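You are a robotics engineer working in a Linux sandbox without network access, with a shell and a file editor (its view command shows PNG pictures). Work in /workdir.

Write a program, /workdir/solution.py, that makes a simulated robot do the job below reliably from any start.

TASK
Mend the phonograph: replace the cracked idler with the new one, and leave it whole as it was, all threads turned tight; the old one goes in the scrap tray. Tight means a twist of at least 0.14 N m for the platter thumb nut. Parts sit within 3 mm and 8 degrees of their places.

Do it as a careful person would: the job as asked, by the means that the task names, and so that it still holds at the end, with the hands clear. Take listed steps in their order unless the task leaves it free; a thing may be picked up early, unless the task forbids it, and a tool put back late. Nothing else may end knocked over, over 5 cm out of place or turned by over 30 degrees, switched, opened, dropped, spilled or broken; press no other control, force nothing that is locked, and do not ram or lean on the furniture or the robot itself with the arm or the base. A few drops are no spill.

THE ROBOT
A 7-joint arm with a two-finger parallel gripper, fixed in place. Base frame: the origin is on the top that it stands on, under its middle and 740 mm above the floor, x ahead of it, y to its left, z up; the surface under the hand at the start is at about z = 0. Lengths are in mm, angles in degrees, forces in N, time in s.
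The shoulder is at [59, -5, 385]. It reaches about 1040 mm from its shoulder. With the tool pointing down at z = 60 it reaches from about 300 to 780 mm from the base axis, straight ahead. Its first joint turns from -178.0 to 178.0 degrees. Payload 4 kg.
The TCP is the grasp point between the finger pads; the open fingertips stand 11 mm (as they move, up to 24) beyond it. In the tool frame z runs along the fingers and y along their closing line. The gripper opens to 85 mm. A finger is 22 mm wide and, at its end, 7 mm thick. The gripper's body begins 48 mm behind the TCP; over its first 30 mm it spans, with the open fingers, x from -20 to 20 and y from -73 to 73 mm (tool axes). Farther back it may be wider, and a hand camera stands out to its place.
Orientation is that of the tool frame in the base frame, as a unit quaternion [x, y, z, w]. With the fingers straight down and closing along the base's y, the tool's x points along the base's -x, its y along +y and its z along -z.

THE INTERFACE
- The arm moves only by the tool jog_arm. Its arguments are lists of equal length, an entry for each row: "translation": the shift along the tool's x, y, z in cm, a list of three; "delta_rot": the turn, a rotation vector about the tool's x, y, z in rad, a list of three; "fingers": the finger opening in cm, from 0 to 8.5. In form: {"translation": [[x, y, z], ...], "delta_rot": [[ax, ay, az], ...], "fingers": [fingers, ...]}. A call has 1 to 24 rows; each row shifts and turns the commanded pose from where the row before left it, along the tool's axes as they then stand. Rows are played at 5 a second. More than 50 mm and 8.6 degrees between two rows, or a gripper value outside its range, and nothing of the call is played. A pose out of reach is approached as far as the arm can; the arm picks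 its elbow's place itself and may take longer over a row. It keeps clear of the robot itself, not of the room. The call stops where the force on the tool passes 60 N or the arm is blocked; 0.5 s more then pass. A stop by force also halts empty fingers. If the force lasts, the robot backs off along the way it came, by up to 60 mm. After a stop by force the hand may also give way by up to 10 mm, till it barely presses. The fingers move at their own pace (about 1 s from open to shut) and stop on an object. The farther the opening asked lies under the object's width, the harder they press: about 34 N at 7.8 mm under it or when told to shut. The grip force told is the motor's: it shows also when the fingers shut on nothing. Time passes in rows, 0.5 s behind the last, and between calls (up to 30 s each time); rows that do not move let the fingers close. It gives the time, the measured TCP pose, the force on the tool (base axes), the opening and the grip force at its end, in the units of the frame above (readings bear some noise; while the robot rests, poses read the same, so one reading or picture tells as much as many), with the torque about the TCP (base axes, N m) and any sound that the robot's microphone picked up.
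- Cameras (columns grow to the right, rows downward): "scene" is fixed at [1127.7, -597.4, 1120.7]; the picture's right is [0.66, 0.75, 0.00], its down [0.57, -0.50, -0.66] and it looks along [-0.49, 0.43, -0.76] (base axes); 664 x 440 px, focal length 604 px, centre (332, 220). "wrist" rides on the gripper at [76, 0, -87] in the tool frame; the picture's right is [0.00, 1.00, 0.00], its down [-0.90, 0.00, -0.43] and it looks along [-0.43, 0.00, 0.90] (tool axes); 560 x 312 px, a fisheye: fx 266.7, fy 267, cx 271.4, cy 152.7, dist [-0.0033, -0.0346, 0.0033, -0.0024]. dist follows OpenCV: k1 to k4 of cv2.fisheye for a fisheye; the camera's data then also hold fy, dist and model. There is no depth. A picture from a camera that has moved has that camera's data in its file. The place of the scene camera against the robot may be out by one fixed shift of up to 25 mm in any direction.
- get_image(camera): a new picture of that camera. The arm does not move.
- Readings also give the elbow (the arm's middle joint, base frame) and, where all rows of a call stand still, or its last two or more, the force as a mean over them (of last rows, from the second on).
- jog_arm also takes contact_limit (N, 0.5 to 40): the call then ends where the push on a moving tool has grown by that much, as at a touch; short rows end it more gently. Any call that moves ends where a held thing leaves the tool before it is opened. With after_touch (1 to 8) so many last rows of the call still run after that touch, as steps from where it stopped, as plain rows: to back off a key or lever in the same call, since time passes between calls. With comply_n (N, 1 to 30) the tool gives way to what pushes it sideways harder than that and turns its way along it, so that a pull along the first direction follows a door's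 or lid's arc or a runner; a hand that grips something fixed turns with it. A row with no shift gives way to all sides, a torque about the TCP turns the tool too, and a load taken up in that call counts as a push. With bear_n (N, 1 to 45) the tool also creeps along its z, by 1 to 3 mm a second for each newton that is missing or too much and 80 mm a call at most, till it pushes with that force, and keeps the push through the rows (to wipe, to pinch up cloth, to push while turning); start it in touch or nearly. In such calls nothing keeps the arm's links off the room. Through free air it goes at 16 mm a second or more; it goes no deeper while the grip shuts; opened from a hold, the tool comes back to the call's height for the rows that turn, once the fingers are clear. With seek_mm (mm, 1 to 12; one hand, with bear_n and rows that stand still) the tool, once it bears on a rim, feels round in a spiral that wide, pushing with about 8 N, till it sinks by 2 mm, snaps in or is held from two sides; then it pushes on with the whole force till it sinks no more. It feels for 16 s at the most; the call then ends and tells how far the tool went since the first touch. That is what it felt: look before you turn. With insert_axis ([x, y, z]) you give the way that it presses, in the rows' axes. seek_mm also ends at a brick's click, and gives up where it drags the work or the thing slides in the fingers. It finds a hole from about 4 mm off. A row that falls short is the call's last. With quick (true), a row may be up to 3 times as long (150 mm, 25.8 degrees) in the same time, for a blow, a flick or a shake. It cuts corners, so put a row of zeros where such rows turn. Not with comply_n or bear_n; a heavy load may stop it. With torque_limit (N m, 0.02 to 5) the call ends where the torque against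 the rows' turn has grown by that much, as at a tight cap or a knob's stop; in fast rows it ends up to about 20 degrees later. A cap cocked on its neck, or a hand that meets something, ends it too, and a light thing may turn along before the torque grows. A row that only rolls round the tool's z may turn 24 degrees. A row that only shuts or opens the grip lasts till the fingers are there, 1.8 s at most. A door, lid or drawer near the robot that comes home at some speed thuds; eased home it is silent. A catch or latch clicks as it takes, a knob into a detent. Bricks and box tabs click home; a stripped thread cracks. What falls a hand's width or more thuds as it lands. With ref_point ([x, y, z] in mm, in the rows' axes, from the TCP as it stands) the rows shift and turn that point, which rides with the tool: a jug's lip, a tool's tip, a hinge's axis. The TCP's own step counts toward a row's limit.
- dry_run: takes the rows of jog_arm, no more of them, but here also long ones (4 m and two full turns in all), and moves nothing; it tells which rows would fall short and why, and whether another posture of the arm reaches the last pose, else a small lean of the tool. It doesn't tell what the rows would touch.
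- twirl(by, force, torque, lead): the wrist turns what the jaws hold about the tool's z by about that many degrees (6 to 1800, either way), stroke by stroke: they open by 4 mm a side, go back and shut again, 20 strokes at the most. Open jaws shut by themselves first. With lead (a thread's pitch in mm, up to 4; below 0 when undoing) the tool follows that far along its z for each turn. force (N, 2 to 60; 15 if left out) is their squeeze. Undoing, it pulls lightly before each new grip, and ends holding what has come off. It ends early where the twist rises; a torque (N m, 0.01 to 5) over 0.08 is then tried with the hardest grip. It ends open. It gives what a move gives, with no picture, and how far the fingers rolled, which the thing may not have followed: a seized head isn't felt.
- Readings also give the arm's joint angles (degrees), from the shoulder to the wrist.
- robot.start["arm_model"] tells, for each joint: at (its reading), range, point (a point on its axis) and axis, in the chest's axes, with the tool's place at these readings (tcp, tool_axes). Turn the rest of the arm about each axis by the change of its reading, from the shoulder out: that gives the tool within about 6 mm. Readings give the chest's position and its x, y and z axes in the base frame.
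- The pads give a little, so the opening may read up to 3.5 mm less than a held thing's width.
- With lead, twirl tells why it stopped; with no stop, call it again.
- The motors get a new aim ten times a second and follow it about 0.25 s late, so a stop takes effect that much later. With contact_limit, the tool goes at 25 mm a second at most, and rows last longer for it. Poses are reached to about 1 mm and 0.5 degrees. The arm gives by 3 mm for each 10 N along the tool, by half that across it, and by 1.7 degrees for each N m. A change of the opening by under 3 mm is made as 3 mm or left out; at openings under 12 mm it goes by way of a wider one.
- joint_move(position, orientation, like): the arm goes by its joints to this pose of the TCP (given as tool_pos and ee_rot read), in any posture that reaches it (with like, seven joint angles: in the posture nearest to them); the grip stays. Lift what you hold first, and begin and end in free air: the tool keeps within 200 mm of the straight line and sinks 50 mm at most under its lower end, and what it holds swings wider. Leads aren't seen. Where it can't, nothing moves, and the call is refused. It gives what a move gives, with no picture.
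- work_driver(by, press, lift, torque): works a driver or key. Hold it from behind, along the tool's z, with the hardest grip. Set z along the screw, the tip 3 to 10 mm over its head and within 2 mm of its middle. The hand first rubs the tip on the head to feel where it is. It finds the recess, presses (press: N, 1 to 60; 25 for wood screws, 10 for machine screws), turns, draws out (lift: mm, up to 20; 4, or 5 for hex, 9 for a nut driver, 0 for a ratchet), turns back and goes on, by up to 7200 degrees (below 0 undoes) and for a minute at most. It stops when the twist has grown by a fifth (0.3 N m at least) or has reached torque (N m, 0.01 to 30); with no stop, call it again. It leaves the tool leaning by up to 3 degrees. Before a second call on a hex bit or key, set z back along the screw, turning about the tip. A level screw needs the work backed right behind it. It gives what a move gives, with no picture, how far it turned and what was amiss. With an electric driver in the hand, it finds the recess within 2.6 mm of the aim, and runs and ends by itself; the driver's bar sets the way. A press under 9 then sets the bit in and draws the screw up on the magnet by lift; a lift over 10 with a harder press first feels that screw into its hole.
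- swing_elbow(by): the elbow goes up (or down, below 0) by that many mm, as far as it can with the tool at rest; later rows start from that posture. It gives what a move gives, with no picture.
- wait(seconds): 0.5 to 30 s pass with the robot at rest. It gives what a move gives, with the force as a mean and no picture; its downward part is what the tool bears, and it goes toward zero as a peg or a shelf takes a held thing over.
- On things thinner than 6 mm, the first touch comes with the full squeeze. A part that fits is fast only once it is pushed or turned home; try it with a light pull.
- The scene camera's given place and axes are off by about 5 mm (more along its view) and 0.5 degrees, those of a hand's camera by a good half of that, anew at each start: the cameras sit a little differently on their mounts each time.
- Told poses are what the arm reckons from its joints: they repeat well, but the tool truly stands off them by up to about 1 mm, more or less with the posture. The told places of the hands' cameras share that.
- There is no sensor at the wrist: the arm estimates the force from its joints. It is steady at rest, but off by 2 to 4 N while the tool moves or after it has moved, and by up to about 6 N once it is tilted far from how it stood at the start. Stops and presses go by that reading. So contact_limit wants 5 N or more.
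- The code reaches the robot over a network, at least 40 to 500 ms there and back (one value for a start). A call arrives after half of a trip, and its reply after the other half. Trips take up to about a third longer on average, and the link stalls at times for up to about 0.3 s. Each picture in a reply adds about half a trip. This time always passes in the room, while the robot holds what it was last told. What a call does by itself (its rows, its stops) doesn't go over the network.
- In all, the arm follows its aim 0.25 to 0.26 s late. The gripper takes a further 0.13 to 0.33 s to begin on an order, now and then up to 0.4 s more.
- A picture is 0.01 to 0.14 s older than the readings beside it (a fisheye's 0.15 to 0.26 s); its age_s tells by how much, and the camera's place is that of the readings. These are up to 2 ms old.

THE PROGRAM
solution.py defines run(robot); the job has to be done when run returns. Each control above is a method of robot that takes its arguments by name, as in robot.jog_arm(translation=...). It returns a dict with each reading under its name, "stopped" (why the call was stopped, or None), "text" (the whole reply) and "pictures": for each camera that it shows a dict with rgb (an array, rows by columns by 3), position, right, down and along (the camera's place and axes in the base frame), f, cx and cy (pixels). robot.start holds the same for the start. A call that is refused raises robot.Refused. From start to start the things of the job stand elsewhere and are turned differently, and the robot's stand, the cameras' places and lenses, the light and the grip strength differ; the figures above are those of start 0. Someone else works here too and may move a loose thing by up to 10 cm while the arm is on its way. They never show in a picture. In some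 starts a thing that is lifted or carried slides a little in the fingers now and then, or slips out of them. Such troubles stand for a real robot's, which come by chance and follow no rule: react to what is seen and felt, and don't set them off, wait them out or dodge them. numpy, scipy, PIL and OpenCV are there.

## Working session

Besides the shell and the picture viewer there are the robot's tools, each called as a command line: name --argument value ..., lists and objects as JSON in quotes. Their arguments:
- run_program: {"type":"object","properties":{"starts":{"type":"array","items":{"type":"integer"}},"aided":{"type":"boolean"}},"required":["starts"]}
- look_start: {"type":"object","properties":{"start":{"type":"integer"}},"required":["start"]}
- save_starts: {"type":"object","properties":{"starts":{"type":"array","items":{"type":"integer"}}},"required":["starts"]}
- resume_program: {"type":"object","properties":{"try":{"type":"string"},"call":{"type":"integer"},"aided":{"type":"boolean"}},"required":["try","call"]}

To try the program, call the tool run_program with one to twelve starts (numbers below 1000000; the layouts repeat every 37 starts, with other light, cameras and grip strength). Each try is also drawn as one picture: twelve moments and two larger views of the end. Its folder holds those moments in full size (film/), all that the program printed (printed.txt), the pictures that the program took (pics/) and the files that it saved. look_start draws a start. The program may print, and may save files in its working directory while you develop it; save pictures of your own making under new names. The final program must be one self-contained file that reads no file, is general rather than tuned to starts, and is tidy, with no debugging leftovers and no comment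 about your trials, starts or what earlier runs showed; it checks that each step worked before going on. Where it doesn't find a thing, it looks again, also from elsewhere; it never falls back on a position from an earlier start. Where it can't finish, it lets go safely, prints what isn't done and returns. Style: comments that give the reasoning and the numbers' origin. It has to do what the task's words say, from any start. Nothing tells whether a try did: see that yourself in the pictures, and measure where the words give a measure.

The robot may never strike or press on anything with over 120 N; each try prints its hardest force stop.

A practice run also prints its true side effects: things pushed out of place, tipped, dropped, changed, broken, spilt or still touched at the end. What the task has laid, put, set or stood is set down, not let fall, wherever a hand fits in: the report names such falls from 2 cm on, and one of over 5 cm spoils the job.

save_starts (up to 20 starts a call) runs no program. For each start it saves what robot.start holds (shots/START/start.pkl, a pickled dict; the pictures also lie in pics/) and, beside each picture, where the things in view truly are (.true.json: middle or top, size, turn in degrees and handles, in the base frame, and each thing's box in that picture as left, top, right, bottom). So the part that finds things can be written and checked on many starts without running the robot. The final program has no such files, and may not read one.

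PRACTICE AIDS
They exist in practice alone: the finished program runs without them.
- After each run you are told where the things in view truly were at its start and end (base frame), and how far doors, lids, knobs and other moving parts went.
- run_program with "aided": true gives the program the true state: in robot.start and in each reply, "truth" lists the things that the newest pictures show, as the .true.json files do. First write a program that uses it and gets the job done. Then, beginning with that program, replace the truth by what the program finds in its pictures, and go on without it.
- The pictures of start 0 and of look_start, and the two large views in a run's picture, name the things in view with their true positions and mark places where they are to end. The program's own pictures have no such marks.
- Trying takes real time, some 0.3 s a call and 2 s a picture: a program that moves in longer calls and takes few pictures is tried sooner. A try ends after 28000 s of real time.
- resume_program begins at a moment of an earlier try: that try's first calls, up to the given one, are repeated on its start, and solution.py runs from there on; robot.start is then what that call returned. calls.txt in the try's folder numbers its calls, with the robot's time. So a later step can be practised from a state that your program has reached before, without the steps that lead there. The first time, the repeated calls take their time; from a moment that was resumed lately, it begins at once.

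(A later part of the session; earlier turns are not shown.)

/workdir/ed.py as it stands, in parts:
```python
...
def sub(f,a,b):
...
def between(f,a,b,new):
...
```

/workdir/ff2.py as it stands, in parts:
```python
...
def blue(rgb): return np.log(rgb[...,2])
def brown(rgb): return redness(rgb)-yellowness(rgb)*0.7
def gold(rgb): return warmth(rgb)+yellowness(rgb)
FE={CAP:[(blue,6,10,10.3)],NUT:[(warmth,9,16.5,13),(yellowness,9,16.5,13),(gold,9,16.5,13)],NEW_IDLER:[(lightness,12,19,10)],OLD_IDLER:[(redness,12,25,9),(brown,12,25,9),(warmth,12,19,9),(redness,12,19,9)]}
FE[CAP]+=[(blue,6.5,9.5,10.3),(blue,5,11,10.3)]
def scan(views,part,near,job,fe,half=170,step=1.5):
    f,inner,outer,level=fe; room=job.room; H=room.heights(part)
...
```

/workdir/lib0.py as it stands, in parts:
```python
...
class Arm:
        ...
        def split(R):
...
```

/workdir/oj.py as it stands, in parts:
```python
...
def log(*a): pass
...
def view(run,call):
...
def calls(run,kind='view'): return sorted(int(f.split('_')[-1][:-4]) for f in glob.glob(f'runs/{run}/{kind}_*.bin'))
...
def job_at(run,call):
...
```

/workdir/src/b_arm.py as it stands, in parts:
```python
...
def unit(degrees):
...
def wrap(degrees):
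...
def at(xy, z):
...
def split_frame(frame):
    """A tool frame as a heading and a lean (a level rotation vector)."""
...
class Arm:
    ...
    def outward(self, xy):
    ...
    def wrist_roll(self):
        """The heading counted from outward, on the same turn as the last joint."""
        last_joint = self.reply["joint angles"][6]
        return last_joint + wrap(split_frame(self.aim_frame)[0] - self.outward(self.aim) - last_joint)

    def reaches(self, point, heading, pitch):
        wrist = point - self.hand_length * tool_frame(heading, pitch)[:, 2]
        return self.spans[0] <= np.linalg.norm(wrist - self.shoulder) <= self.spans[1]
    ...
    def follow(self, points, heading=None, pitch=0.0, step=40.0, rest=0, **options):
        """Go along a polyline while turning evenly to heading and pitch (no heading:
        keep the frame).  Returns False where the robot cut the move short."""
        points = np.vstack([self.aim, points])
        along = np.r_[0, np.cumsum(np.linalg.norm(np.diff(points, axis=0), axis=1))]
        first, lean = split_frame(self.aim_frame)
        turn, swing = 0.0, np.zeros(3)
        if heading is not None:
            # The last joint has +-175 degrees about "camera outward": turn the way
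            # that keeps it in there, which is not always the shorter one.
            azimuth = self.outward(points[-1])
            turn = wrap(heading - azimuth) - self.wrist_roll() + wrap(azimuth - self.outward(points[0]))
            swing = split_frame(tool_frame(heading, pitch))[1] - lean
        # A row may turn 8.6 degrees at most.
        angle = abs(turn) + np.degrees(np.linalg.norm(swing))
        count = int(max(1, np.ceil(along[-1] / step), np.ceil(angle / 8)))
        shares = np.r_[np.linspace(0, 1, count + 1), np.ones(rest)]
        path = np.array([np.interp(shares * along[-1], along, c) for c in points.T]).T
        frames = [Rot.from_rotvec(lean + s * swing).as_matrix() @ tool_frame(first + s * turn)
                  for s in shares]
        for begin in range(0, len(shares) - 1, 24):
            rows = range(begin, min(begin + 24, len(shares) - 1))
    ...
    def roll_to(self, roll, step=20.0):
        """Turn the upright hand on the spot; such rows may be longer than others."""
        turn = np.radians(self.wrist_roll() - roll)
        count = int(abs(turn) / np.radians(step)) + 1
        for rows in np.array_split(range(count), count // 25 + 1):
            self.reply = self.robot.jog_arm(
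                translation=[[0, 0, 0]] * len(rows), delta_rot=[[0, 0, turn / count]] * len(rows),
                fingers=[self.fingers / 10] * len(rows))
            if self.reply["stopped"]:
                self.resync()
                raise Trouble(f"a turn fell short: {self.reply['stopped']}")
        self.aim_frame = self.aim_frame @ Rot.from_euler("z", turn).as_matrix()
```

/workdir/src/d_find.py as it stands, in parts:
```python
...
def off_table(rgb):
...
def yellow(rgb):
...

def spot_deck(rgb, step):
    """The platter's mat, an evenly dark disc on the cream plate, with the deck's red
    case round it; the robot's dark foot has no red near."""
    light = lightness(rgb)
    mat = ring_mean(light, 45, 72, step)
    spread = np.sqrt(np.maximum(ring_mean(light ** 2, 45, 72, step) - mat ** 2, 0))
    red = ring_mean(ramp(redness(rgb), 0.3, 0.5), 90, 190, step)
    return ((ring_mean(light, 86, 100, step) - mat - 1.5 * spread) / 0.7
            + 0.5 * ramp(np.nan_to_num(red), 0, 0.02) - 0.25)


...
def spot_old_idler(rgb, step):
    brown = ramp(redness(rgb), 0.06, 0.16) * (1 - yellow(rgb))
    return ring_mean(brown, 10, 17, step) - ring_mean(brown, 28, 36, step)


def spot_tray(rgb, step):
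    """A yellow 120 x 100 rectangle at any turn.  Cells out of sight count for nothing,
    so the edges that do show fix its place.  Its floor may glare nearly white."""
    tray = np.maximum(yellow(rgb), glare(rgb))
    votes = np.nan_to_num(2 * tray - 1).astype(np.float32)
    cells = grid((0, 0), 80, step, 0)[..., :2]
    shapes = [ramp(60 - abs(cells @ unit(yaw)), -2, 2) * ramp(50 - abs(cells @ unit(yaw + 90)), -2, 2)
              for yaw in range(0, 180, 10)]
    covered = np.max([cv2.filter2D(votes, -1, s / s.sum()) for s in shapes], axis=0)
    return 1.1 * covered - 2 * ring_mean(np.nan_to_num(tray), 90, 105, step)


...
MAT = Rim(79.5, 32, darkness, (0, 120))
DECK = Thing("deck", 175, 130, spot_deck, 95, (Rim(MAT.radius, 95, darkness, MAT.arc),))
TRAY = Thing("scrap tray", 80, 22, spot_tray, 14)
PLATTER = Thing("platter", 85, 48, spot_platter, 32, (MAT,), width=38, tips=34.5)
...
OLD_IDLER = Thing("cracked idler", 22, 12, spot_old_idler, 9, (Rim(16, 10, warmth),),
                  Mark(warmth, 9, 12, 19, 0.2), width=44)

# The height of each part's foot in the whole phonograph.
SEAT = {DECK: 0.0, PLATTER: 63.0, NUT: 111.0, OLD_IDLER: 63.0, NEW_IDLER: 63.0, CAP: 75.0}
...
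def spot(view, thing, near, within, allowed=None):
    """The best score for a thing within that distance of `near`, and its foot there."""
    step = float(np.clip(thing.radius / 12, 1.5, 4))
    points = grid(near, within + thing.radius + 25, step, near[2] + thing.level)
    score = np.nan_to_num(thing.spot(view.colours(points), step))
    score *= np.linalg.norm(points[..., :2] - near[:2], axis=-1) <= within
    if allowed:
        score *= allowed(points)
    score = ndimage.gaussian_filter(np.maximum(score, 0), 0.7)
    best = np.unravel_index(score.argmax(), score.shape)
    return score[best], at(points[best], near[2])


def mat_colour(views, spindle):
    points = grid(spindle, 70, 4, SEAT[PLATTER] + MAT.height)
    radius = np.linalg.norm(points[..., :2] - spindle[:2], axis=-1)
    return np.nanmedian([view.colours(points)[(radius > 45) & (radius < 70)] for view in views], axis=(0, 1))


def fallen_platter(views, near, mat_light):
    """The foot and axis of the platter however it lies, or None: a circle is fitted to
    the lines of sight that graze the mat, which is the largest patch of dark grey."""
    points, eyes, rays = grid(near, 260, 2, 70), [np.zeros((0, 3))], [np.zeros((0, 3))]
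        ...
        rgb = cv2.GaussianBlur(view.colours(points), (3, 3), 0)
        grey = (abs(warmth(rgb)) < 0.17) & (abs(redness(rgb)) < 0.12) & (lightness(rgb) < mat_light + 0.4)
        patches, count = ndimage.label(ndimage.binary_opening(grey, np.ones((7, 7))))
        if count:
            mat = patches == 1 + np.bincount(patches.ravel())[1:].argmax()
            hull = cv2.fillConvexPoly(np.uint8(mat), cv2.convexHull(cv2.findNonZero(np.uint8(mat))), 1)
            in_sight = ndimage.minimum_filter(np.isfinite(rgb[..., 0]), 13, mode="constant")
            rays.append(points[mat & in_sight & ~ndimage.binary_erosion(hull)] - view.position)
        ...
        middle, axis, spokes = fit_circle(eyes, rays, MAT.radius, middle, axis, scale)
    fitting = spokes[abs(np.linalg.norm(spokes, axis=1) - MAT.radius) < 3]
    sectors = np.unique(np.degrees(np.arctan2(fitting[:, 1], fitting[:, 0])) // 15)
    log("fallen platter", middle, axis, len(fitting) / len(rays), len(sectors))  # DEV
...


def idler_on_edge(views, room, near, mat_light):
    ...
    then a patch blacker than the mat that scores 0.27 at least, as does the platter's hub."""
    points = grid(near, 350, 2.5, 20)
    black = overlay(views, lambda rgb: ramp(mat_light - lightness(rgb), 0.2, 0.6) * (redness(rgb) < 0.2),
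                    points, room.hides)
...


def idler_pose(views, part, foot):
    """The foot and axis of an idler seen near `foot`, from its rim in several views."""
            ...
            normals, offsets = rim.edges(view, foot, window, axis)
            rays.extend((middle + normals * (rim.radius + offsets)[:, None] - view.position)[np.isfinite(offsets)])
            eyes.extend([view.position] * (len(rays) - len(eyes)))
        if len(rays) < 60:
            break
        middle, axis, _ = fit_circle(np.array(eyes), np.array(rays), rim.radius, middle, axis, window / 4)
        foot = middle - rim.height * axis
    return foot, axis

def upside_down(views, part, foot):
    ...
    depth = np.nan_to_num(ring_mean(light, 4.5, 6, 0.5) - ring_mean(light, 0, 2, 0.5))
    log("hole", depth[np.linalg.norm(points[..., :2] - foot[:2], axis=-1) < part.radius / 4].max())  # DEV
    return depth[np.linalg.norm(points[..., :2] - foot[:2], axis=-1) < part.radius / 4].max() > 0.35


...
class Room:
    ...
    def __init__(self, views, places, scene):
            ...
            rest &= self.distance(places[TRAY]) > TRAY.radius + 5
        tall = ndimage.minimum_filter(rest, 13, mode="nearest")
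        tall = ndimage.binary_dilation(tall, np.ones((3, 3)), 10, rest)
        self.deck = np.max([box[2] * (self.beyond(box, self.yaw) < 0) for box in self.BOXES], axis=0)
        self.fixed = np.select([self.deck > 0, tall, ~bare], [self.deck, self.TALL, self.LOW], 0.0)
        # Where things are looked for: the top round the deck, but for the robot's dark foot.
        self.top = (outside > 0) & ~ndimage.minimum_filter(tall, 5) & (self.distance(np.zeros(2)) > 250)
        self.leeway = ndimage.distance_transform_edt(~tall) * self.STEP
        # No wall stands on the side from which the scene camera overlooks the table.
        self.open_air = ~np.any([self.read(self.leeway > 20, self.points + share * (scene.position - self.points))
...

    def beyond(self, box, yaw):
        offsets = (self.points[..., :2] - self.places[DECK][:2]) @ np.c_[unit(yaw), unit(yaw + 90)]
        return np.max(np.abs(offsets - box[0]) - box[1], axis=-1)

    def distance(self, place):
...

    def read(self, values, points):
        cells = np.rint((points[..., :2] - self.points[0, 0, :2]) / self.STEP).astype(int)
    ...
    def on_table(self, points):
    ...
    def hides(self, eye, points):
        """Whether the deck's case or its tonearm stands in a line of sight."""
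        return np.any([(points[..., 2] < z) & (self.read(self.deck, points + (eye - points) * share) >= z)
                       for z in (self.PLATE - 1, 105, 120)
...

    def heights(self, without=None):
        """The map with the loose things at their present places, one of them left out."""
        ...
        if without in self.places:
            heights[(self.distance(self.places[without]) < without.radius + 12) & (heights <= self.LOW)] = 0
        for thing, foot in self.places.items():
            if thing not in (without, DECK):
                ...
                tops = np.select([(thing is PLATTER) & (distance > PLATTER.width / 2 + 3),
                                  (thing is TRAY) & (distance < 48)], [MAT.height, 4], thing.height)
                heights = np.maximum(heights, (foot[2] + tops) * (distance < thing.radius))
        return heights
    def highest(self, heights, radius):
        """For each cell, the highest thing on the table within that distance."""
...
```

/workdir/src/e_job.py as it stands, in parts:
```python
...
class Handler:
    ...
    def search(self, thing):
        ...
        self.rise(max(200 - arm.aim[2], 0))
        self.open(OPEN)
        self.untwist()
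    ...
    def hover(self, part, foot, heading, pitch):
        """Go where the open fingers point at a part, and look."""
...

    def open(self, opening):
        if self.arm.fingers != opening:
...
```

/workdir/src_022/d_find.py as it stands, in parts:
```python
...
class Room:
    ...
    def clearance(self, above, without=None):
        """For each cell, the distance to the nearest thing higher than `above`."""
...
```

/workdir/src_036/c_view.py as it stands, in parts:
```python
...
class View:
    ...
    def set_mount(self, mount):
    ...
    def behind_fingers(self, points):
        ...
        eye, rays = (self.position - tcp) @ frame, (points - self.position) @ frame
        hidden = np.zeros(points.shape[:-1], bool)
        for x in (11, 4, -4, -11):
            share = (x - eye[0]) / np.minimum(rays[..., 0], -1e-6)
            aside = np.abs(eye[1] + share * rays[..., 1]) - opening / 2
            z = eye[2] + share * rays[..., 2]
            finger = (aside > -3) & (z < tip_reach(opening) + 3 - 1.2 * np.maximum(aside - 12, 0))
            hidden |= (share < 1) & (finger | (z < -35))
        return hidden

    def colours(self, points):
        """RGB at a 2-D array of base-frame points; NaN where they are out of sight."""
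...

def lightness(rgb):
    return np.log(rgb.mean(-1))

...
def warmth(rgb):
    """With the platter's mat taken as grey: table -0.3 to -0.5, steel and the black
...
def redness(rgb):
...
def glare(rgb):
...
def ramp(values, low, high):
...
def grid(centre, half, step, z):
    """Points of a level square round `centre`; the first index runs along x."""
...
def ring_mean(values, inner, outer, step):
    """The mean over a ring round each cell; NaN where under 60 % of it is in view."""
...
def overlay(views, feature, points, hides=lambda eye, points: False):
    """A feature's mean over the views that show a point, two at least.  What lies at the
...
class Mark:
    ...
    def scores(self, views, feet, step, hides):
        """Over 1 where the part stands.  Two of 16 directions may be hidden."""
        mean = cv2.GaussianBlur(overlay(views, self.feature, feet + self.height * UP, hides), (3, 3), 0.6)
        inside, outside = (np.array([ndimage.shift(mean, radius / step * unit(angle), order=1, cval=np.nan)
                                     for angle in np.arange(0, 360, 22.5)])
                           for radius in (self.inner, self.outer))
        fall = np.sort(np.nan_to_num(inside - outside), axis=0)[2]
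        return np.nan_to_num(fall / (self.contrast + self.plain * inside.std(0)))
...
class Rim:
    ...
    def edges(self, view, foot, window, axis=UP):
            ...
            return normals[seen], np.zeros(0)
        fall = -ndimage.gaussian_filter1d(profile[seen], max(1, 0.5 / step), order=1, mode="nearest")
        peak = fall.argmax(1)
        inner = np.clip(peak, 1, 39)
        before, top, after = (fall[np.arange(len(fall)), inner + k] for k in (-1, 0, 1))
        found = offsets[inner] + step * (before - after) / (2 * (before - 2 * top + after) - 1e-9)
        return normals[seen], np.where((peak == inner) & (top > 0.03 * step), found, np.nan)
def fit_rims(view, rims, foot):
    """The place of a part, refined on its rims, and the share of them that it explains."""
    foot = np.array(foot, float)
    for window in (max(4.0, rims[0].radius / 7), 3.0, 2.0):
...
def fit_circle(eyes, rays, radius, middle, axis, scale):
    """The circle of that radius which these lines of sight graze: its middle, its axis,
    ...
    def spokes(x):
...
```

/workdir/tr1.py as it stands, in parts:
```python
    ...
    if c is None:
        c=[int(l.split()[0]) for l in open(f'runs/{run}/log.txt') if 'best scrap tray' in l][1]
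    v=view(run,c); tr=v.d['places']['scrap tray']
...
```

View /workdir/tr1.png

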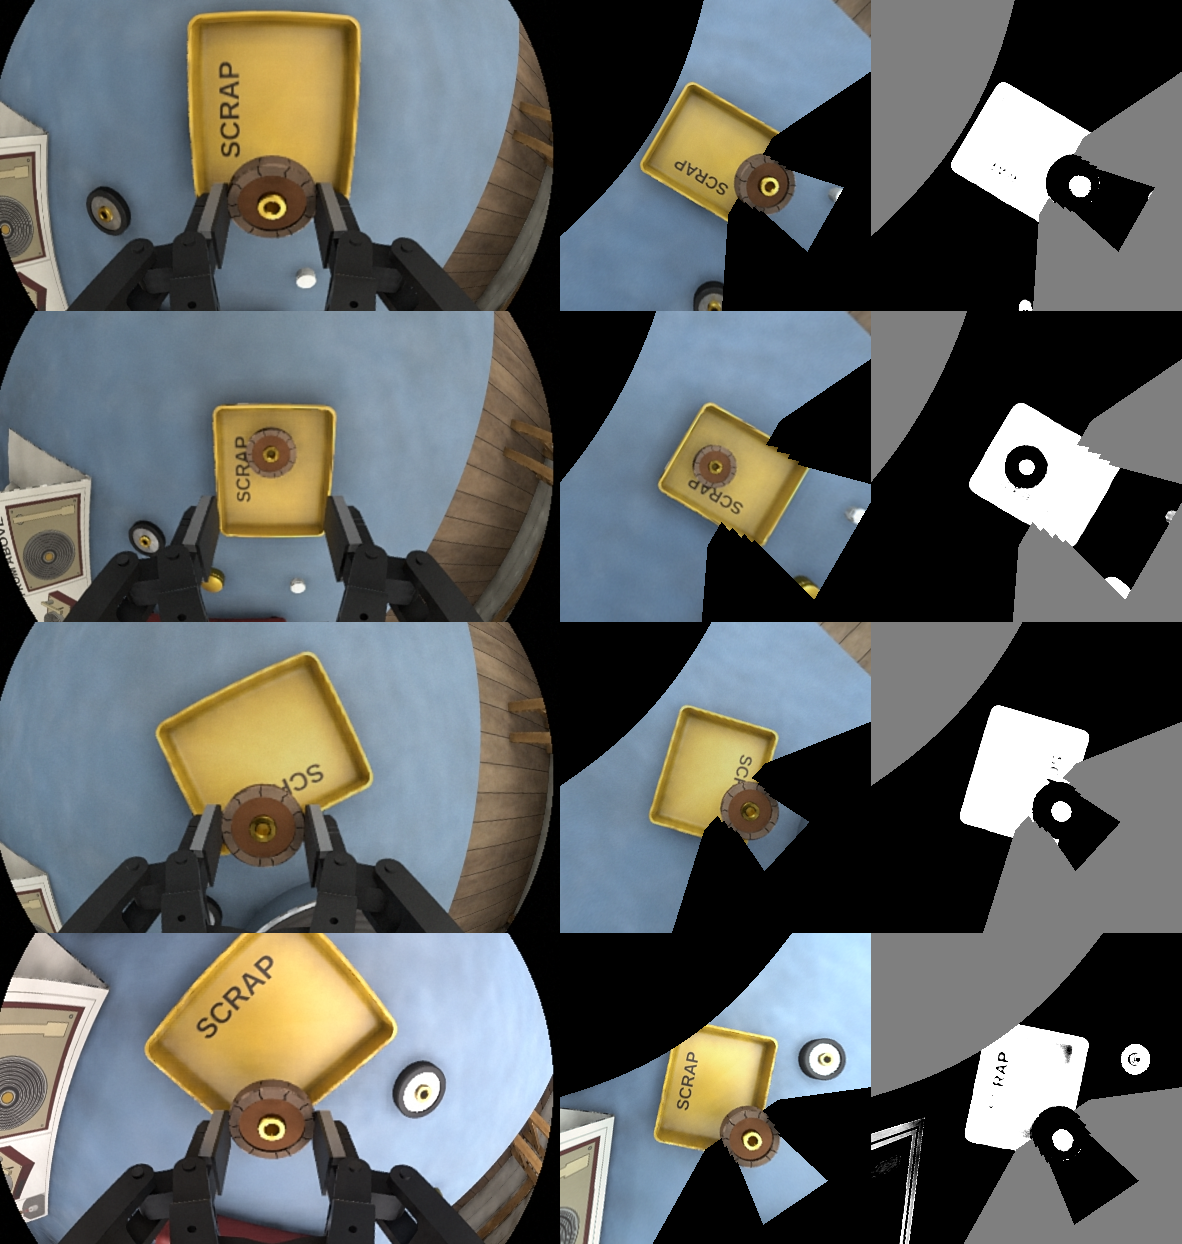

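```bash
cd /workdir && cat > tr2.py <<'EOF'
exec(open('oj.py').read())
import dataclasses
truth={69:(613,605),52:(545,305),53:(704,52),54:(814.5,-108),55:(527,-574.5),56:(677,471.5),57:(868.5,49),59:(860,-100),60:(600,539),61:(711,10)}
def mk(mode):
    def st(rgb, step):
        tray = np.maximum(yellow(rgb), glare(rgb))
        votes = np.nan_to_num(2 * tray - 1)
        if mode:
            votes = np.nan_to_num(tray - (1 - off_table(rgb)) * (1 - tray))
        votes=votes.astype(np.float32)
        cells = grid((0, 0), 80, step, 0)[..., :2]
        shapes = [ramp(60 - abs(cells @ unit(yaw)), -2, 2) * ramp(50 - abs(cells @ unit(yaw + 90)), -2, 2)
                  for yaw in range(0, 180, 10)]
        covered = np.max([cv2.filter2D(votes, -1, s / s.sum()) for s in shapes], axis=0)
        return 1.1 * covered - 2 * ring_mean(np.nan_to_num(tray), 90, 105, step)
    return st
for mode,level in ((0,14),(0,22),(1,14),(1,18),(1,22)):
    T=dataclasses.replace(TRAY,spot=mk(mode),level=level)
    out=[]
    for s,t in truth.items():
        run=f'041_start{s}'
        cs=[int(l.split()[0]) for l in open(f'runs/{run}/log.txt') if 'best scrap tray' in l]
        e=[]
        sv=[view(run,c) for c in calls(run) if c<=cs[0]]; g=sv[-1].gains; m=sv[-1].d['mount']
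        sv=sv[:5]+sv[-5:]
        for v in sv: v.gains=g; v.set_mount(m)
        sc,f=max((spot(v,T,at(t,0)+[3,2,0],130) for v in sv),key=lambda h:h[0]); e.append((sc,np.linalg.norm(f[:2]-t)))
        for c in cs[1:3]:
            sc,f=spot(view(run,c),T,at(t,0)+[1,2,0],130); e.append((sc,np.linalg.norm(f[:2]-t)))
        out.append(e)
    out=np.array(out)
    print(mode,level,'min score',out[...,0].min(0).round(2),'err mean',out[...,1].mean(0).round(1),'max',out[...,1].max(0).round(1))
EOF
python tr2.py
```

```text
0 14 min score [1.   0.68 0.71] err mean [4.7 4.4 2.2] max [13.9 18.   2.2]
0 22 min score [0.96 0.6  0.66] err mean [8.6 4.6 2.6] max [17.  21.5  3.6]
1 14 min score [1.03 0.82 0.83] err mean [4.5 2.5 2.4] max [13.9  3.6  3.6]
1 18 min score [1.02 0.8  0.81] err mean [6.1 2.2 2.2] max [13.6  2.2  2.2]
1 22 min score [1.   0.76 0.78] err mean [7.8 2.2 2.6] max [17.   2.2  3.6]
```

```bash
cd /workdir && cat ed.py && cp -r src src_041 && python - <<'EOF'
exec(open('ed.py').read())
sub(D,'''def spot_deck(rgb, step):''','''def brown(rgb):
    return ramp(redness(rgb), 0.06, 0.16) * (1 - yellow(rgb))


def spot_deck(rgb, step):''')
sub(D,'''    brown = ramp(redness(rgb), 0.06, 0.16) * (1 - yellow(rgb))
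    return ring_mean(brown, 10, 17, step) - ring_mean(brown, 28, 36, step)''','''    return ring_mean(brown(rgb), 10, 17, step) - ring_mean(brown(rgb), 28, 36, step)''')
sub(D,'''    """A yellow 120 x 100 rectangle at any turn.  Cells out of sight count for nothing,
    so the edges that do show fix its place.  Its floor may glare nearly white."""
    tray = np.maximum(yellow(rgb), glare(rgb))
    votes = np.nan_to_num(2 * tray - 1).astype(np.float32)''','''    """A yellow 120 x 100 rectangle at any turn, whose floor may glare nearly white.  Cells
    out of sight or behind the cracked idler count for nothing, so the edges that do show
    fix its place."""
    tray = np.maximum(yellow(rgb), glare(rgb))
    votes = np.nan_to_num(tray - (1 - tray) * (1 - brown(rgb))).astype(np.float32)''')
sub(D,'spot_tray, 14)','spot_tray, 17)')
sub(D,'step = float(np.clip(thing.radius / 12, 1.5, 4))','step = float(np.clip(min(thing.radius / 12, within / 60), 1.5, 4))')
EOF
cat > tr3.py <<'EOF'
exec(open('oj.py').read())
truth={69:(613,605),52:(545,305),53:(704,52),54:(814.5,-108),55:(527,-574.5),56:(677,471.5),57:(868.5,49),59:(860,-100),60:(600,539),61:(711,10)}
for s,t in truth.items():
    run=f'041_start{s}'
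    cs=[int(l.split()[0]) for l in open(f'runs/{run}/log.txt') if 'best scrap tray' in l]
    e=[]
    sv=[view(run,c) for c in calls(run) if c<=cs[0]]; g=view(run,cs[1]).gains; m=view(run,cs[1]).d['mount']
    sv=sv[:5]+sv[-5:]
    for v in sv: v.gains=g; v.set_mount(m)
    job=job_at(run,cs[0]+1)
    sc,f=max((spot(v,TRAY,at(job.arm.shoulder,0),1000,job.room.on_table) for v in sv),key=lambda h:h[0]); e.append((sc,np.linalg.norm(f[:2]-t)))
    other=max(spot(v,TRAY,at(job.arm.shoulder,0),1000,lambda p: job.room.on_table(p)*(np.linalg.norm(p[...,:2]-t,axis=-1)>90))[0] for v in sv)
    for c in cs[1:3]:
        sc,f=spot(view(run,c),TRAY,at(t,0)+[5,7,0],130); e.append((sc,np.linalg.norm(f[:2]-t)))
    print(s,np.round(e,2).tolist(),round(other,2))
EOF
python tr3.py
```

```text
A='src/a_head.py';B='src/b_arm.py';C='src/c_view.py';D='src/d_find.py';J='src/e_job.py'
def sub(f,a,b):
    s=open(f).read(); assert s.count(a)==1,(f,a,s.count(a)); open(f,'w').write(s.replace(a,b))
def between(f,a,b,new):
    s=open(f).read(); assert s.count(a)==1,(a,s.count(a)); i=s.index(a); k=s.index(b,i+1); open(f,'w').write(s[:i]+new+s[k:])
69 [[1.06, 2.9], [0.84, 0.6], [0.81, 0.6]] 0.08
52 [[1.01, 2.76], [0.95, 0.6], [0.93, 0.6]] 0.12
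53 [[1.07, 5.08], [0.83, 0.6], [0.87, 0.6]] 0.41
54 [[1.04, 7.47], [0.88, 0.6], [0.9, 0.6]] 0.1
55 [[1.05, 15.97], [0.85, 1.7], [0.9, 0.6]] 0.03
56 [[1.04, 14.01], [0.85, 1.7], [0.9, 2.55]] 0.42
57 [[1.07, 5.92], [0.83, 0.6], [0.83, 0.6]] 0.06
59 [[1.04, 5.88], [0.81, 0.6], [0.89, 2.55]] 0.14
60 [[1.03, 1.0], [0.85, 0.6], [0.91, 0.6]] 0.12
61 [[0.99, 1.0], [0.92, 0.6], [0.87, 0.6]] 0.38
```

```bash
cd /workdir && python build.py final && wc solution.py && awk '{n=length($0); if(n>110)a++; else if(n>100)b++} END{print a,b}' solution.py && awk 'length($0)>110{print FILENAME":"FNR": "length($0)}' solution.py | tr '\n' ' '; echo; python -m pyflakes solution.py 2>&1 | head; python - <<'EOF'
import ast,re,collections
s=open('solution.py').read(); t=ast.parse(s)
names=[n.name for n in ast.walk(t) if isinstance(n,(ast.FunctionDef,ast.ClassDef))]
for n in set(names):
    if len(re.findall(r'\b'+n+r'\b',s))<2: print('unused',n)
for n in ast.walk(t):
    if isinstance(n,ast.Attribute) and isinstance(n.ctx,ast.Store):
        if len(re.findall(r'\.'+n.attr+r'\b',s))<2: print('attr',n.attr)
print([ (n.name,n.end_lineno-n.lineno) for n in ast.walk(t) if isinstance(n,ast.FunctionDef) and n.end_lineno-n.lineno>30])
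print([n.name for n in ast.walk(t) if isinstance(n,ast.FunctionDef) and not ast.get_docstring(n) and n.end_lineno-n.lineno>3])
EOF
cat src/z_dev.py; cat drops.py
```

```text
 1669  9650 79044 solution.py
9 39
solution.py:552: 116 solution.py:563: 115 solution.py:650: 114 solution.py:810: 115 solution.py:870: 112 solution.py:955: 111 solution.py:1012: 113 solution.py:1110: 112 solution.py:1358: 111 
python3.13: No module named pyflakes
unused run
[('follow', 32), ('search', 32), ('stow', 38), ('survey', 43)]
['run', '__init__', '__init__', '__init__', '__init__', 'close_on', 'unscrew', 'clear_away', 'find_stud', 'scrap_old_idler', 'sight_tray', 'fit_new_idler', 'fit_cap', 'fit_platter', 'start_nut', 'misfit']


import pickle, time, traceback, warnings
warnings.simplefilter("ignore")
SCENE = [None]; CALLS = [0]; TRUTH = [None]; JOB = [None]; HOOK = [None]
class Spy:
    def __init__(self, robot): self.r = robot; self.start = robot.start; self.Refused = robot.Refused
    def __getattr__(self, name):
        def call(**kw):
            return HOOK[0](real, name, kw) if HOOK[0] else real(**kw)
        def real(**kw):
            CALLS[0] += 1
            reply = getattr(self.r, name)(**kw)
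            t = reply.get("text", "")
            if "tool_pos" in reply:
                with open("trace.txt", "a") as o: o.write(f"{CALLS[0]} {name} t={reply['time_s']} p={reply['tool_pos']} j={reply['joint angles']} e={reply['elbow']} f={reply['wrist_force']} m={reply['moment']} w={reply['grip_width']} g={reply['grip_force']} {reply['stopped'] or ''}\n")
            if "heard" in t: log("HEARD", name, t[t.index("heard"):][:40].replace("\n", " "))
            if reply.get("stopped") and "contact_limit" not in kw and name != "twirl": log("STOPPED", name, reply["stopped"])
            TRUTH[:] = [reply.get("truth")]
            if CALLS[0] > 1100: raise RuntimeError("too many calls")
            if name == "get_image" and "truth" in reply:
                log("   truth", [(x["name"].split()[-2:], x.get("centre", x.get("top")), x.get("tilt")) for x in reply["truth"] if "deck" not in x["name"] and "leaflet" not in x["name"]])
            return reply
        return call
def log(*a):
    f = lambda x: str(np.round(np.asarray(x, float), 2).tolist()) if isinstance(x, (np.ndarray, float, np.floating)) else str(x)
    with open("log.txt", "a") as o: o.write(f"{CALLS[0]:3d} " + " ".join(map(f, a)) + "\n")
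def mark(name, job):
    JOB[:] = [job]
    log("==", name, "t=", job.arm.reply["time_s"])
    d = {k: v for k, v in job.__dict__.items() if k not in ("robot", "arm", "room", "places", "hold", "stances", "losses", "scene")}
    d["scene_eye"] = job.scene.position; d["lost"] = {t.name: p.place for t, p in job.losses.items()}
    d["stances"] = {t.name: p for t, p in job.stances.items()}; d["leeway"] = job.room and job.room.leeway.astype(np.int16); d["yaw"] = job.room and job.room.yaw
    d["places"] = {t.name: p for t, p in job.places.items()}
    d["hold"] = job.hold and (job.hold.part.name, job.hold.pitch, job.hold.offset, job.hold.seen)
    d["fixed"] = job.room and job.room.fixed.astype(np.int16); d["top"] = job.room and job.room.top
    d["arm"] = {k: v for k, v in job.arm.__dict__.items() if k not in ("robot", "reply")}
    d["arm"]["reply"] = {k: v for k, v in job.arm.reply.items() if k != "pictures"}
    import zlib
    open(f"state_{CALLS[0]}.bin", "wb").write(zlib.compress(pickle.dumps(d)))
def restore(robot, blob, calls):
    import zlib, base64
    d = pickle.loads(zlib.decompress(base64.b64decode(blob))); CALLS[0] = calls
    T = {t.name: t for t in globals().values() if isinstance(t, Thing)}
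    job = Job.__new__(Job); job.__dict__.update(d); job.robot = robot
    job.arm = Arm.__new__(Arm); job.arm.__dict__.update(d["arm"]); job.arm.robot = robot; job.arm.snaps = 0
    job.places = {T[n]: p for n, p in d["places"].items()}
    job.scene = type('S', (), dict(position=d.get('scene_eye', SCENE[0])))
    job.losses = {T[n]: Loss(p) for n, p in d.get('lost', {}).items()}; JOB[:] = [job]
    job.stances = {T[n]: p for n, p in d["stances"].items()}
    job.hold = d["hold"] and Hold(T[d["hold"][0]], *d["hold"][1:])
    job.room = Room.__new__(Room); job.room.places = job.places; job.room.fixed = d["fixed"].astype(float); job.room.top = d.get("top", job.room.fixed < 100)
    job.room.leeway = d["leeway"].astype(float); job.room.yaw = d["yaw"]
    job.room.points = grid((400, 0), 900, Room.STEP, 0)
    r = job.room; r.open_air = ~np.any([r.read(r.leeway > 20, r.points + s * (job.scene.position - r.points)) for s in np.linspace(0, 1, 50)], axis=0) & (r.leeway == 0)
    r.top &= r.distance(np.zeros(2)) > 250
    job.room.deck = np.where((job.room.fixed > 30) & (job.room.fixed < 200), job.room.fixed, 0)
    return job
def keep(job, view):
    open(f"view_{CALLS[0]}.bin", "wb").write(pickle.dumps(dict(pic={k: (cv2.imencode(".png", np.asarray(v, np.uint8))[1].tobytes() if k == "rgb" else v) for k, v in view.lens.items()}, mount=job.mount, gains=job.gains, hand=view.hand, truth=TRUTH[0], hold=job.hold and (job.hold.part.name, job.hold.pitch, job.hold.offset), places={t.name: p for t, p in job.places.items()})))
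def dump_room(job):
    H = job.room.heights(); cv2.imwrite("room.png", cv2.applyColorMap((np.sqrt(H / 300) * 255).astype(np.uint8), cv2.COLORMAP_JET)[::-1, ::-1])
_run = run
def run(robot):
    try: _run(Spy(robot))
    except Exception: log(traceback.format_exc()); print("EXC", traceback.format_exc()[-300:])
# dev only: lets parts fall at random rows of a carry, to exercise the recovery
RNG = [None]; DROPS = {}
def drop_hook(real, name, kw):
    job = JOB[0]
    if name == "jog_arm" and job and job.hold and "contact_limit" not in kw and kw["fingers"][0] == 0:
        if RNG[0] is None: RNG[0] = np.random.default_rng(int(abs(job.spindle[0]) * 1000) + SEED)
        part = job.hold.part; steps = np.linalg.norm(kw["translation"], axis=1)
        hits = np.flatnonzero((RNG[0].random(len(steps)) < HAZARD) & (steps > 0.3))
        if len(hits) and DROPS.get(part, 0) < MAXDROPS and job.holds(part):
            DROPS[part] = DROPS.get(part, 0) + 1; k = hits[0]
            cut = {key: list(v[:k + 3]) for key, v in kw.items()}
            cut["fingers"] = [0] * k + [part.width / 10 + 0.8] * (len(cut["fingers"]) - k)
            real(**cut)
            reply = real(translation=[[0, 0, 0]] * 3, delta_rot=[[0, 0, 0]] * 3, fingers=[part.width / 10 + 0.8] * 3)
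            reply["stopped"] = "DR"; log("DROPPED", part.name, reply["tool_pos"]); return reply
    return real(**kw)
HOOK[0] = drop_hook
```

```bash
cd /workdir && for f in src/b_arm.py src/c_view.py src/d_find.py src/e_job.py; do awk -v f=$f 'length($0)>100 && !/# DEV$/{print f":"FNR}' $f; done | tr '\n' ' '; cat > tr4.py <<'EOF'
exec(open('oj.py').read())
res=[]
for r in sorted(glob.glob('runs/0[234]*_start*')):
    run=r[5:]
    if not os.path.exists(r+'/log.txt'): continue
    L=open(r+'/log.txt').read().splitlines()
    for i,l in enumerate(L):
        if '== fit the new idler' in l and i and 'best scrap tray' in L[i-1]:
            c=int(l.split()[0])
            if not os.path.exists(f'{r}/view_{c}.bin'): continue
            try: v=view(run,c)
            except Exception as e: continue
            p=v.d['places']
            sc,f=spot(v,OLD_IDLER,at(p['scrap tray'],4),60)
            res.append((round(sc,2),round(np.linalg.norm((f-p['cracked idler'])[:2]),1),run))
res.sort(); print(len(res),res[:8],max(r[1] for r in res))
EOF
python tr4.py
```

```text
src/b_arm.py:74 src/b_arm.py:114 src/c_view.py:141 src/c_view.py:142 src/c_view.py:170 src/d_find.py:67 src/d_find.py:129 src/d_find.py:138 src/d_find.py:142 src/d_find.py:164 src/d_find.py:167 src/d_find.py:178 src/d_find.py:182 src/d_find.py:261 src/d_find.py:264 src/d_find.py:267 src/d_find.py:287 src/d_find.py:295 src/e_job.py:85 src/e_job.py:112 src/e_job.py:120 src/e_job.py:124 src/e_job.py:181 src/e_job.py:206 src/e_job.py:249 src/e_job.py:267 src/e_job.py:268 src/e_job.py:280 src/e_job.py:282 src/e_job.py:283 src/e_job.py:298 src/e_job.py:303 src/e_job.py:323 src/e_job.py:325 src/e_job.py:327 src/e_job.py:340 src/e_job.py:407 src/e_job.py:425 src/e_job.py:445 src/e_job.py:518 src/e_job.py:574 src/e_job.py:587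 src/e_job.py:651 src/e_job.py:679 src/e_job.py:682 src/e_job.py:750 src/e_job.py:819 src/e_job.py:1004 49 [(np.float32(0.96), np.float64(1.8), '041_start53'), (np.float32(0.97), np.float64(0.2), '029_start44'), (np.float32(0.97), np.float64(0.5), '029_start45'), (np.float32(0.97), np.float64(0.6), '029_start40'), (np.float32(0.97), np.float64(0.6), '031_start10'), (np.float32(0.97), np.float64(1.0), '022_start31'), (np.float32(0.97), np.float64(1.4), '031_start11'), (np.float32(0.97), np.float64(1.5), '041_start61')] 1.9
```

```bash
cd /workdir && cat > src/a_head.py <<'EOF'
"""Replace the cracked idler of a phonograph.

The thumb nut, the platter and the idler's cap come off in turn and are parked on the table.
The cracked idler goes in the scrap tray.  The new one, the cap, the platter and the nut go on,
and the nut is turned tight.

First the hand camera is calibrated on the platter's mat and the table is mapped.  A part is
measured again just before it is taken, since someone may have moved it; one that is gone, or
has slipped out of the fingers, is searched for and set upright.  Each step checks its outcome
by sight, touch or sound, and is begun again if it has failed.

Lengths are in mm, angles in degrees and forces in N, all in the base frame, with the table at
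z = 0.  A thing's place is that of its foot, the middle of its underside.  The sizes and colours
of the things were measured in pictures and by touch; the hand's are from the robot's data.
"""

from dataclasses import dataclass, field

import cv2
import numpy as np
from scipy import ndimage, optimize
from scipy.spatial.transform import Rotation as Rot

OPEN = 85.0     # the gripper's full opening
UP = np.array([0, 0, 1.0])


class Trouble(Exception):
    """A step that did not work."""


class OutOfReach(Trouble):
    """No stance of the arm gets at a part."""
EOF
python - <<'EOF'
import re
exec(open('ed.py').read())
# names
for f in (D,J,'src/z_dev.py'):
    s=open(f).read()
    s=re.sub(r'\b(room|self|r)\.read\(',r'\1.sample(',s).replace('def read(self','def sample(self')
    s=s.replace('self.open(','self.spread(').replace('def open(self','def spread(self')
    open(f,'w').write(s)
# ---- arm
sub(B,'''        return last_joint + wrap(split_frame(self.aim_frame)[0] - self.outward(self.aim) - last_joint)

    def reaches(self, point, heading, pitch):
''','''        roll = split_frame(self.aim_frame)[0] - self.outward(self.aim)
        return last_joint + wrap(roll - last_joint)

    def reaches(self, point, heading, pitch):
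''')
sub(B,'''            azimuth = self.outward(points[-1])
            turn = wrap(heading - azimuth) - self.wrist_roll() + wrap(azimuth - self.outward(points[0]))
''','''            azimuth = self.outward(points[-1])
            turn = (wrap(heading - azimuth) - self.wrist_roll()
                    + wrap(azimuth - self.outward(points[0])))
''')
sub(B,'''        """Go along a polyline while turning evenly to heading and pitch (no heading:
        keep the frame).  Returns False where the robot cut the move short."""''','''        """Go along a polyline in rows of `step` mm while turning evenly to heading and pitch
        (no heading: keep the frame), then stand for `rest` rows.  Returns False where the
        robot cut the move short."""''')
sub(B,'''        """Turn the upright hand on the spot; such rows may be longer than others."""''','''        """Turn the upright hand on the spot; such rows may turn up to 24 degrees."""''')
# ---- view
sub(C,'''        mean = cv2.GaussianBlur(overlay(views, self.feature, feet + self.height * UP, hides), (3, 3), 0.6)
        inside, outside = (np.array([ndimage.shift(mean, radius / step * unit(angle), order=1, cval=np.nan)
                                     for angle in np.arange(0, 360, 22.5)])
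                           for radius in (self.inner, self.outer))
''','''        mean = overlay(views, self.feature, feet + self.height * UP, hides)
        mean = cv2.GaussianBlur(mean, (3, 3), 0.6)
        inside, outside = (
            np.array([ndimage.shift(mean, radius / step * unit(angle), order=1, cval=np.nan)
                      for angle in np.arange(0, 360, 22.5)])
            for radius in (self.inner, self.outer))
''')
sub(C,'''        fall = -ndimage.gaussian_filter1d(profile[seen], max(1, 0.5 / step), order=1, mode="nearest")
        peak = fall.argmax(1)
''','''        fall = -ndimage.gaussian_filter1d(profile[seen], max(1, 0.5 / step), order=1,
                                          mode="nearest")
        # A parabola through three samples places the peak; under 0.03 per mm it is grain.
        peak = fall.argmax(1)
''')
sub(C,'''    """The place of a part, refined on its rims, and the share of them that it explains."""''','''    """The place of a part, refined on its rims, and the share of them that it explains
    to within 0.5 mm, which is about a pixel from the hover."""''')
sub(C,'''def lightness(rgb):
''','''# Colours are told by logarithms of ratios, which do not change with the light's strength.

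def lightness(rgb):
''')
# ---- find
sub(D,'''    shapes = [ramp(60 - abs(cells @ unit(yaw)), -2, 2) * ramp(50 - abs(cells @ unit(yaw + 90)), -2, 2)
              for yaw in range(0, 180, 10)]
''','''    shapes = [ramp(abs(cells @ unit(yaw)), 62, 58) * ramp(abs(cells @ unit(yaw + 90)), 52, 48)
              for yaw in range(0, 180, 10)]
''')
sub(D,'''def mat_colour(views, spindle):
    points = grid(spindle, 70, 4, SEAT[PLATTER] + MAT.height)
    radius = np.linalg.norm(points[..., :2] - spindle[:2], axis=-1)
    return np.nanmedian([view.colours(points)[(radius > 45) & (radius < 70)] for view in views], axis=(0, 1))
''','''def mat_colour(views, spindle):
    """The mat is grey, so it tells the camera's colour cast and the light's strength."""
    points = grid(spindle, 70, 4, SEAT[PLATTER] + MAT.height)
    radius = np.linalg.norm(points[..., :2] - spindle[:2], axis=-1)
    ring = (radius > 45) & (radius < 70)
    return np.nanmedian([view.colours(points)[ring] for view in views], axis=(0, 1))
''')
sub(D,'''        grey = (abs(warmth(rgb)) < 0.17) & (abs(redness(rgb)) < 0.12) & (lightness(rgb) < mat_light + 0.4)
        patches, count = ndimage.label(ndimage.binary_opening(grey, np.ones((7, 7))))
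''','''        grey = (abs(warmth(rgb)) < 0.17) & (abs(redness(rgb)) < 0.12)
        dark = lightness(rgb) < mat_light + 0.4
        patches, count = ndimage.label(ndimage.binary_opening(grey & dark, np.ones((7, 7))))
''')
sub(D,'''            hull = cv2.fillConvexPoly(np.uint8(mat), cv2.convexHull(cv2.findNonZero(np.uint8(mat))), 1)
''','''            outline = cv2.convexHull(cv2.findNonZero(np.uint8(mat)))
            hull = cv2.fillConvexPoly(np.uint8(mat), outline, 1)
''')
sub(D,'''    fitting = spokes[abs(np.linalg.norm(spokes, axis=1) - MAT.radius) < 3]
''','''    # Most of the outline has to fit, and two thirds of the circle have to be seen.
    fitting = spokes[abs(np.linalg.norm(spokes, axis=1) - MAT.radius) < 3]
''')
between(D,'''    points = grid(near, 350, 2.5, 20)
''','def idler_pose','''    def black(rgb):
        return ramp(mat_light - lightness(rgb), 0.2, 0.6) * (redness(rgb) < 0.2)

    points = grid(near, 350, 2.5, 20)
    patch = overlay(views, black, points, room.hides)
    score = np.nan_to_num(ring_mean(patch, 0, 23, 2.5) - 2 * ring_mean(patch, 30, 40, 2.5))
    by_hub = room.highest(room.heights(), 25) == PLATTER.height
    score *= room.sample(room.top & (room.leeway > 10) & ~by_hub, points)
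    return at(points.reshape(-1, 3)[score.argmax()], 0) if score.max() > 0.2 else None


''')
sub(D,'''            rays.extend((middle + normals * (rim.radius + offsets)[:, None] - view.position)[np.isfinite(offsets)])
''','''            edge = middle + normals * (rim.radius + offsets)[:, None]
            rays.extend(edge[np.isfinite(offsets)] - view.position)
''')
sub(D,'''        middle, axis, _ = fit_circle(np.array(eyes), np.array(rays), rim.radius, middle, axis, window / 4)
''','''        middle, axis, _ = fit_circle(np.array(eyes), np.array(rays), rim.radius,
                                     middle, axis, window / 4)
''')
sub(D,'''        self.open_air = ~np.any([self.sample(self.leeway > 20, self.points + share * (scene.position - self.points))
                                 for share in np.linspace(0, 1, 50)], axis=0) & tall
''','''        sights = (self.points + s * (scene.position - self.points) for s in np.linspace(0, 1, 50))
        self.open_air = tall & ~np.any([self.sample(self.leeway > 20, p) for p in sights], axis=0)
''')
sub(D,'''        self.deck = np.max([box[2] * (self.beyond(box, self.yaw) < 0) for box in self.BOXES], axis=0)
''','''        self.deck = np.max([b[2] * (self.beyond(b, self.yaw) < 0) for b in self.BOXES], axis=0)
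''')
sub(D,'''        self.top = (outside > 0) & ~ndimage.minimum_filter(tall, 5) & (self.distance(np.zeros(2)) > 250)
        self.leeway = ndimage.distance_transform_edt(~tall) * self.STEP
''','''        self.top = ((outside > 0) & ~ndimage.minimum_filter(tall, 5)
                    & (self.distance(np.zeros(2)) > 250))
        self.leeway = self.clearance(tall)
''')
sub(D,'''        tall = ndimage.minimum_filter(rest, 13, mode="nearest")
''','''        # No loose part but the tray is 65 mm (13 cells) across.
        tall = ndimage.minimum_filter(rest, 13, mode="nearest")
''')
sub(D,'''    def beyond(self, box, yaw):
        offsets''','''    def beyond(self, box, yaw):
        """How far each cell lies outside one of the deck's boxes."""
        offsets''')
sub(D,'''    def sample(self, values, points):
''','''    def clearance(self, blocked):
        """How far each cell lies from the nearest blocked one."""
        return ndimage.distance_transform_edt(~blocked) * self.STEP

    def sample(self, values, points):
''')
between(D,'''        return np.any([(points[..., 2] < z)''','''    def heights(''','''        hidden = np.zeros(points.shape[:-1], bool)
        for z in (self.PLATE - 1, 105, 120):
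            share = (z - points[..., 2:]) / (eye[2] - points[..., 2:])
            passing = points + (eye - points) * share
            hidden |= (points[..., 2] < z) & (self.sample(self.deck, passing) >= z)
        return hidden

''')
sub(D,'''            heights[(self.distance(self.places[without]) < without.radius + 12) & (heights <= self.LOW)] = 0
''','''            own = self.distance(self.places[without]) < without.radius + 12
            heights[own & (heights <= self.LOW)] = 0
''')
sub(D,'''                                  (thing is TRAY) & (distance < 48)], [MAT.height, 4], thing.height)''','''                                  (thing is TRAY) & (distance < 48)],
                                 [MAT.height, TRAY_FLOOR], thing.height)''')
sub(D,'''# The height of each part's foot in the whole''','''TRAY_FLOOR = 4.0
# The height of each part's foot in the whole''')
sub(D,'''    log("hole", depth[np.linalg.norm(points[..., :2] - foot[:2], axis=-1) < part.radius / 4].max())  # DEV
    return depth[np.linalg.norm(points[..., :2] - foot[:2], axis=-1) < part.radius / 4].max() > 0.35
''','''    middle = np.linalg.norm(points[..., :2] - foot[:2], axis=-1) < part.radius / 4
    log("hole", depth[middle].max())  # DEV
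    return depth[middle].max() > 0.35
''')
EOF
awk 'length($0)>100 && !/# DEV$/{print FILENAME":"FNR": "$0}' src/a_head.py src/b_arm.py src/c_view.py src/d_find.py
```

```text
(no output)
```

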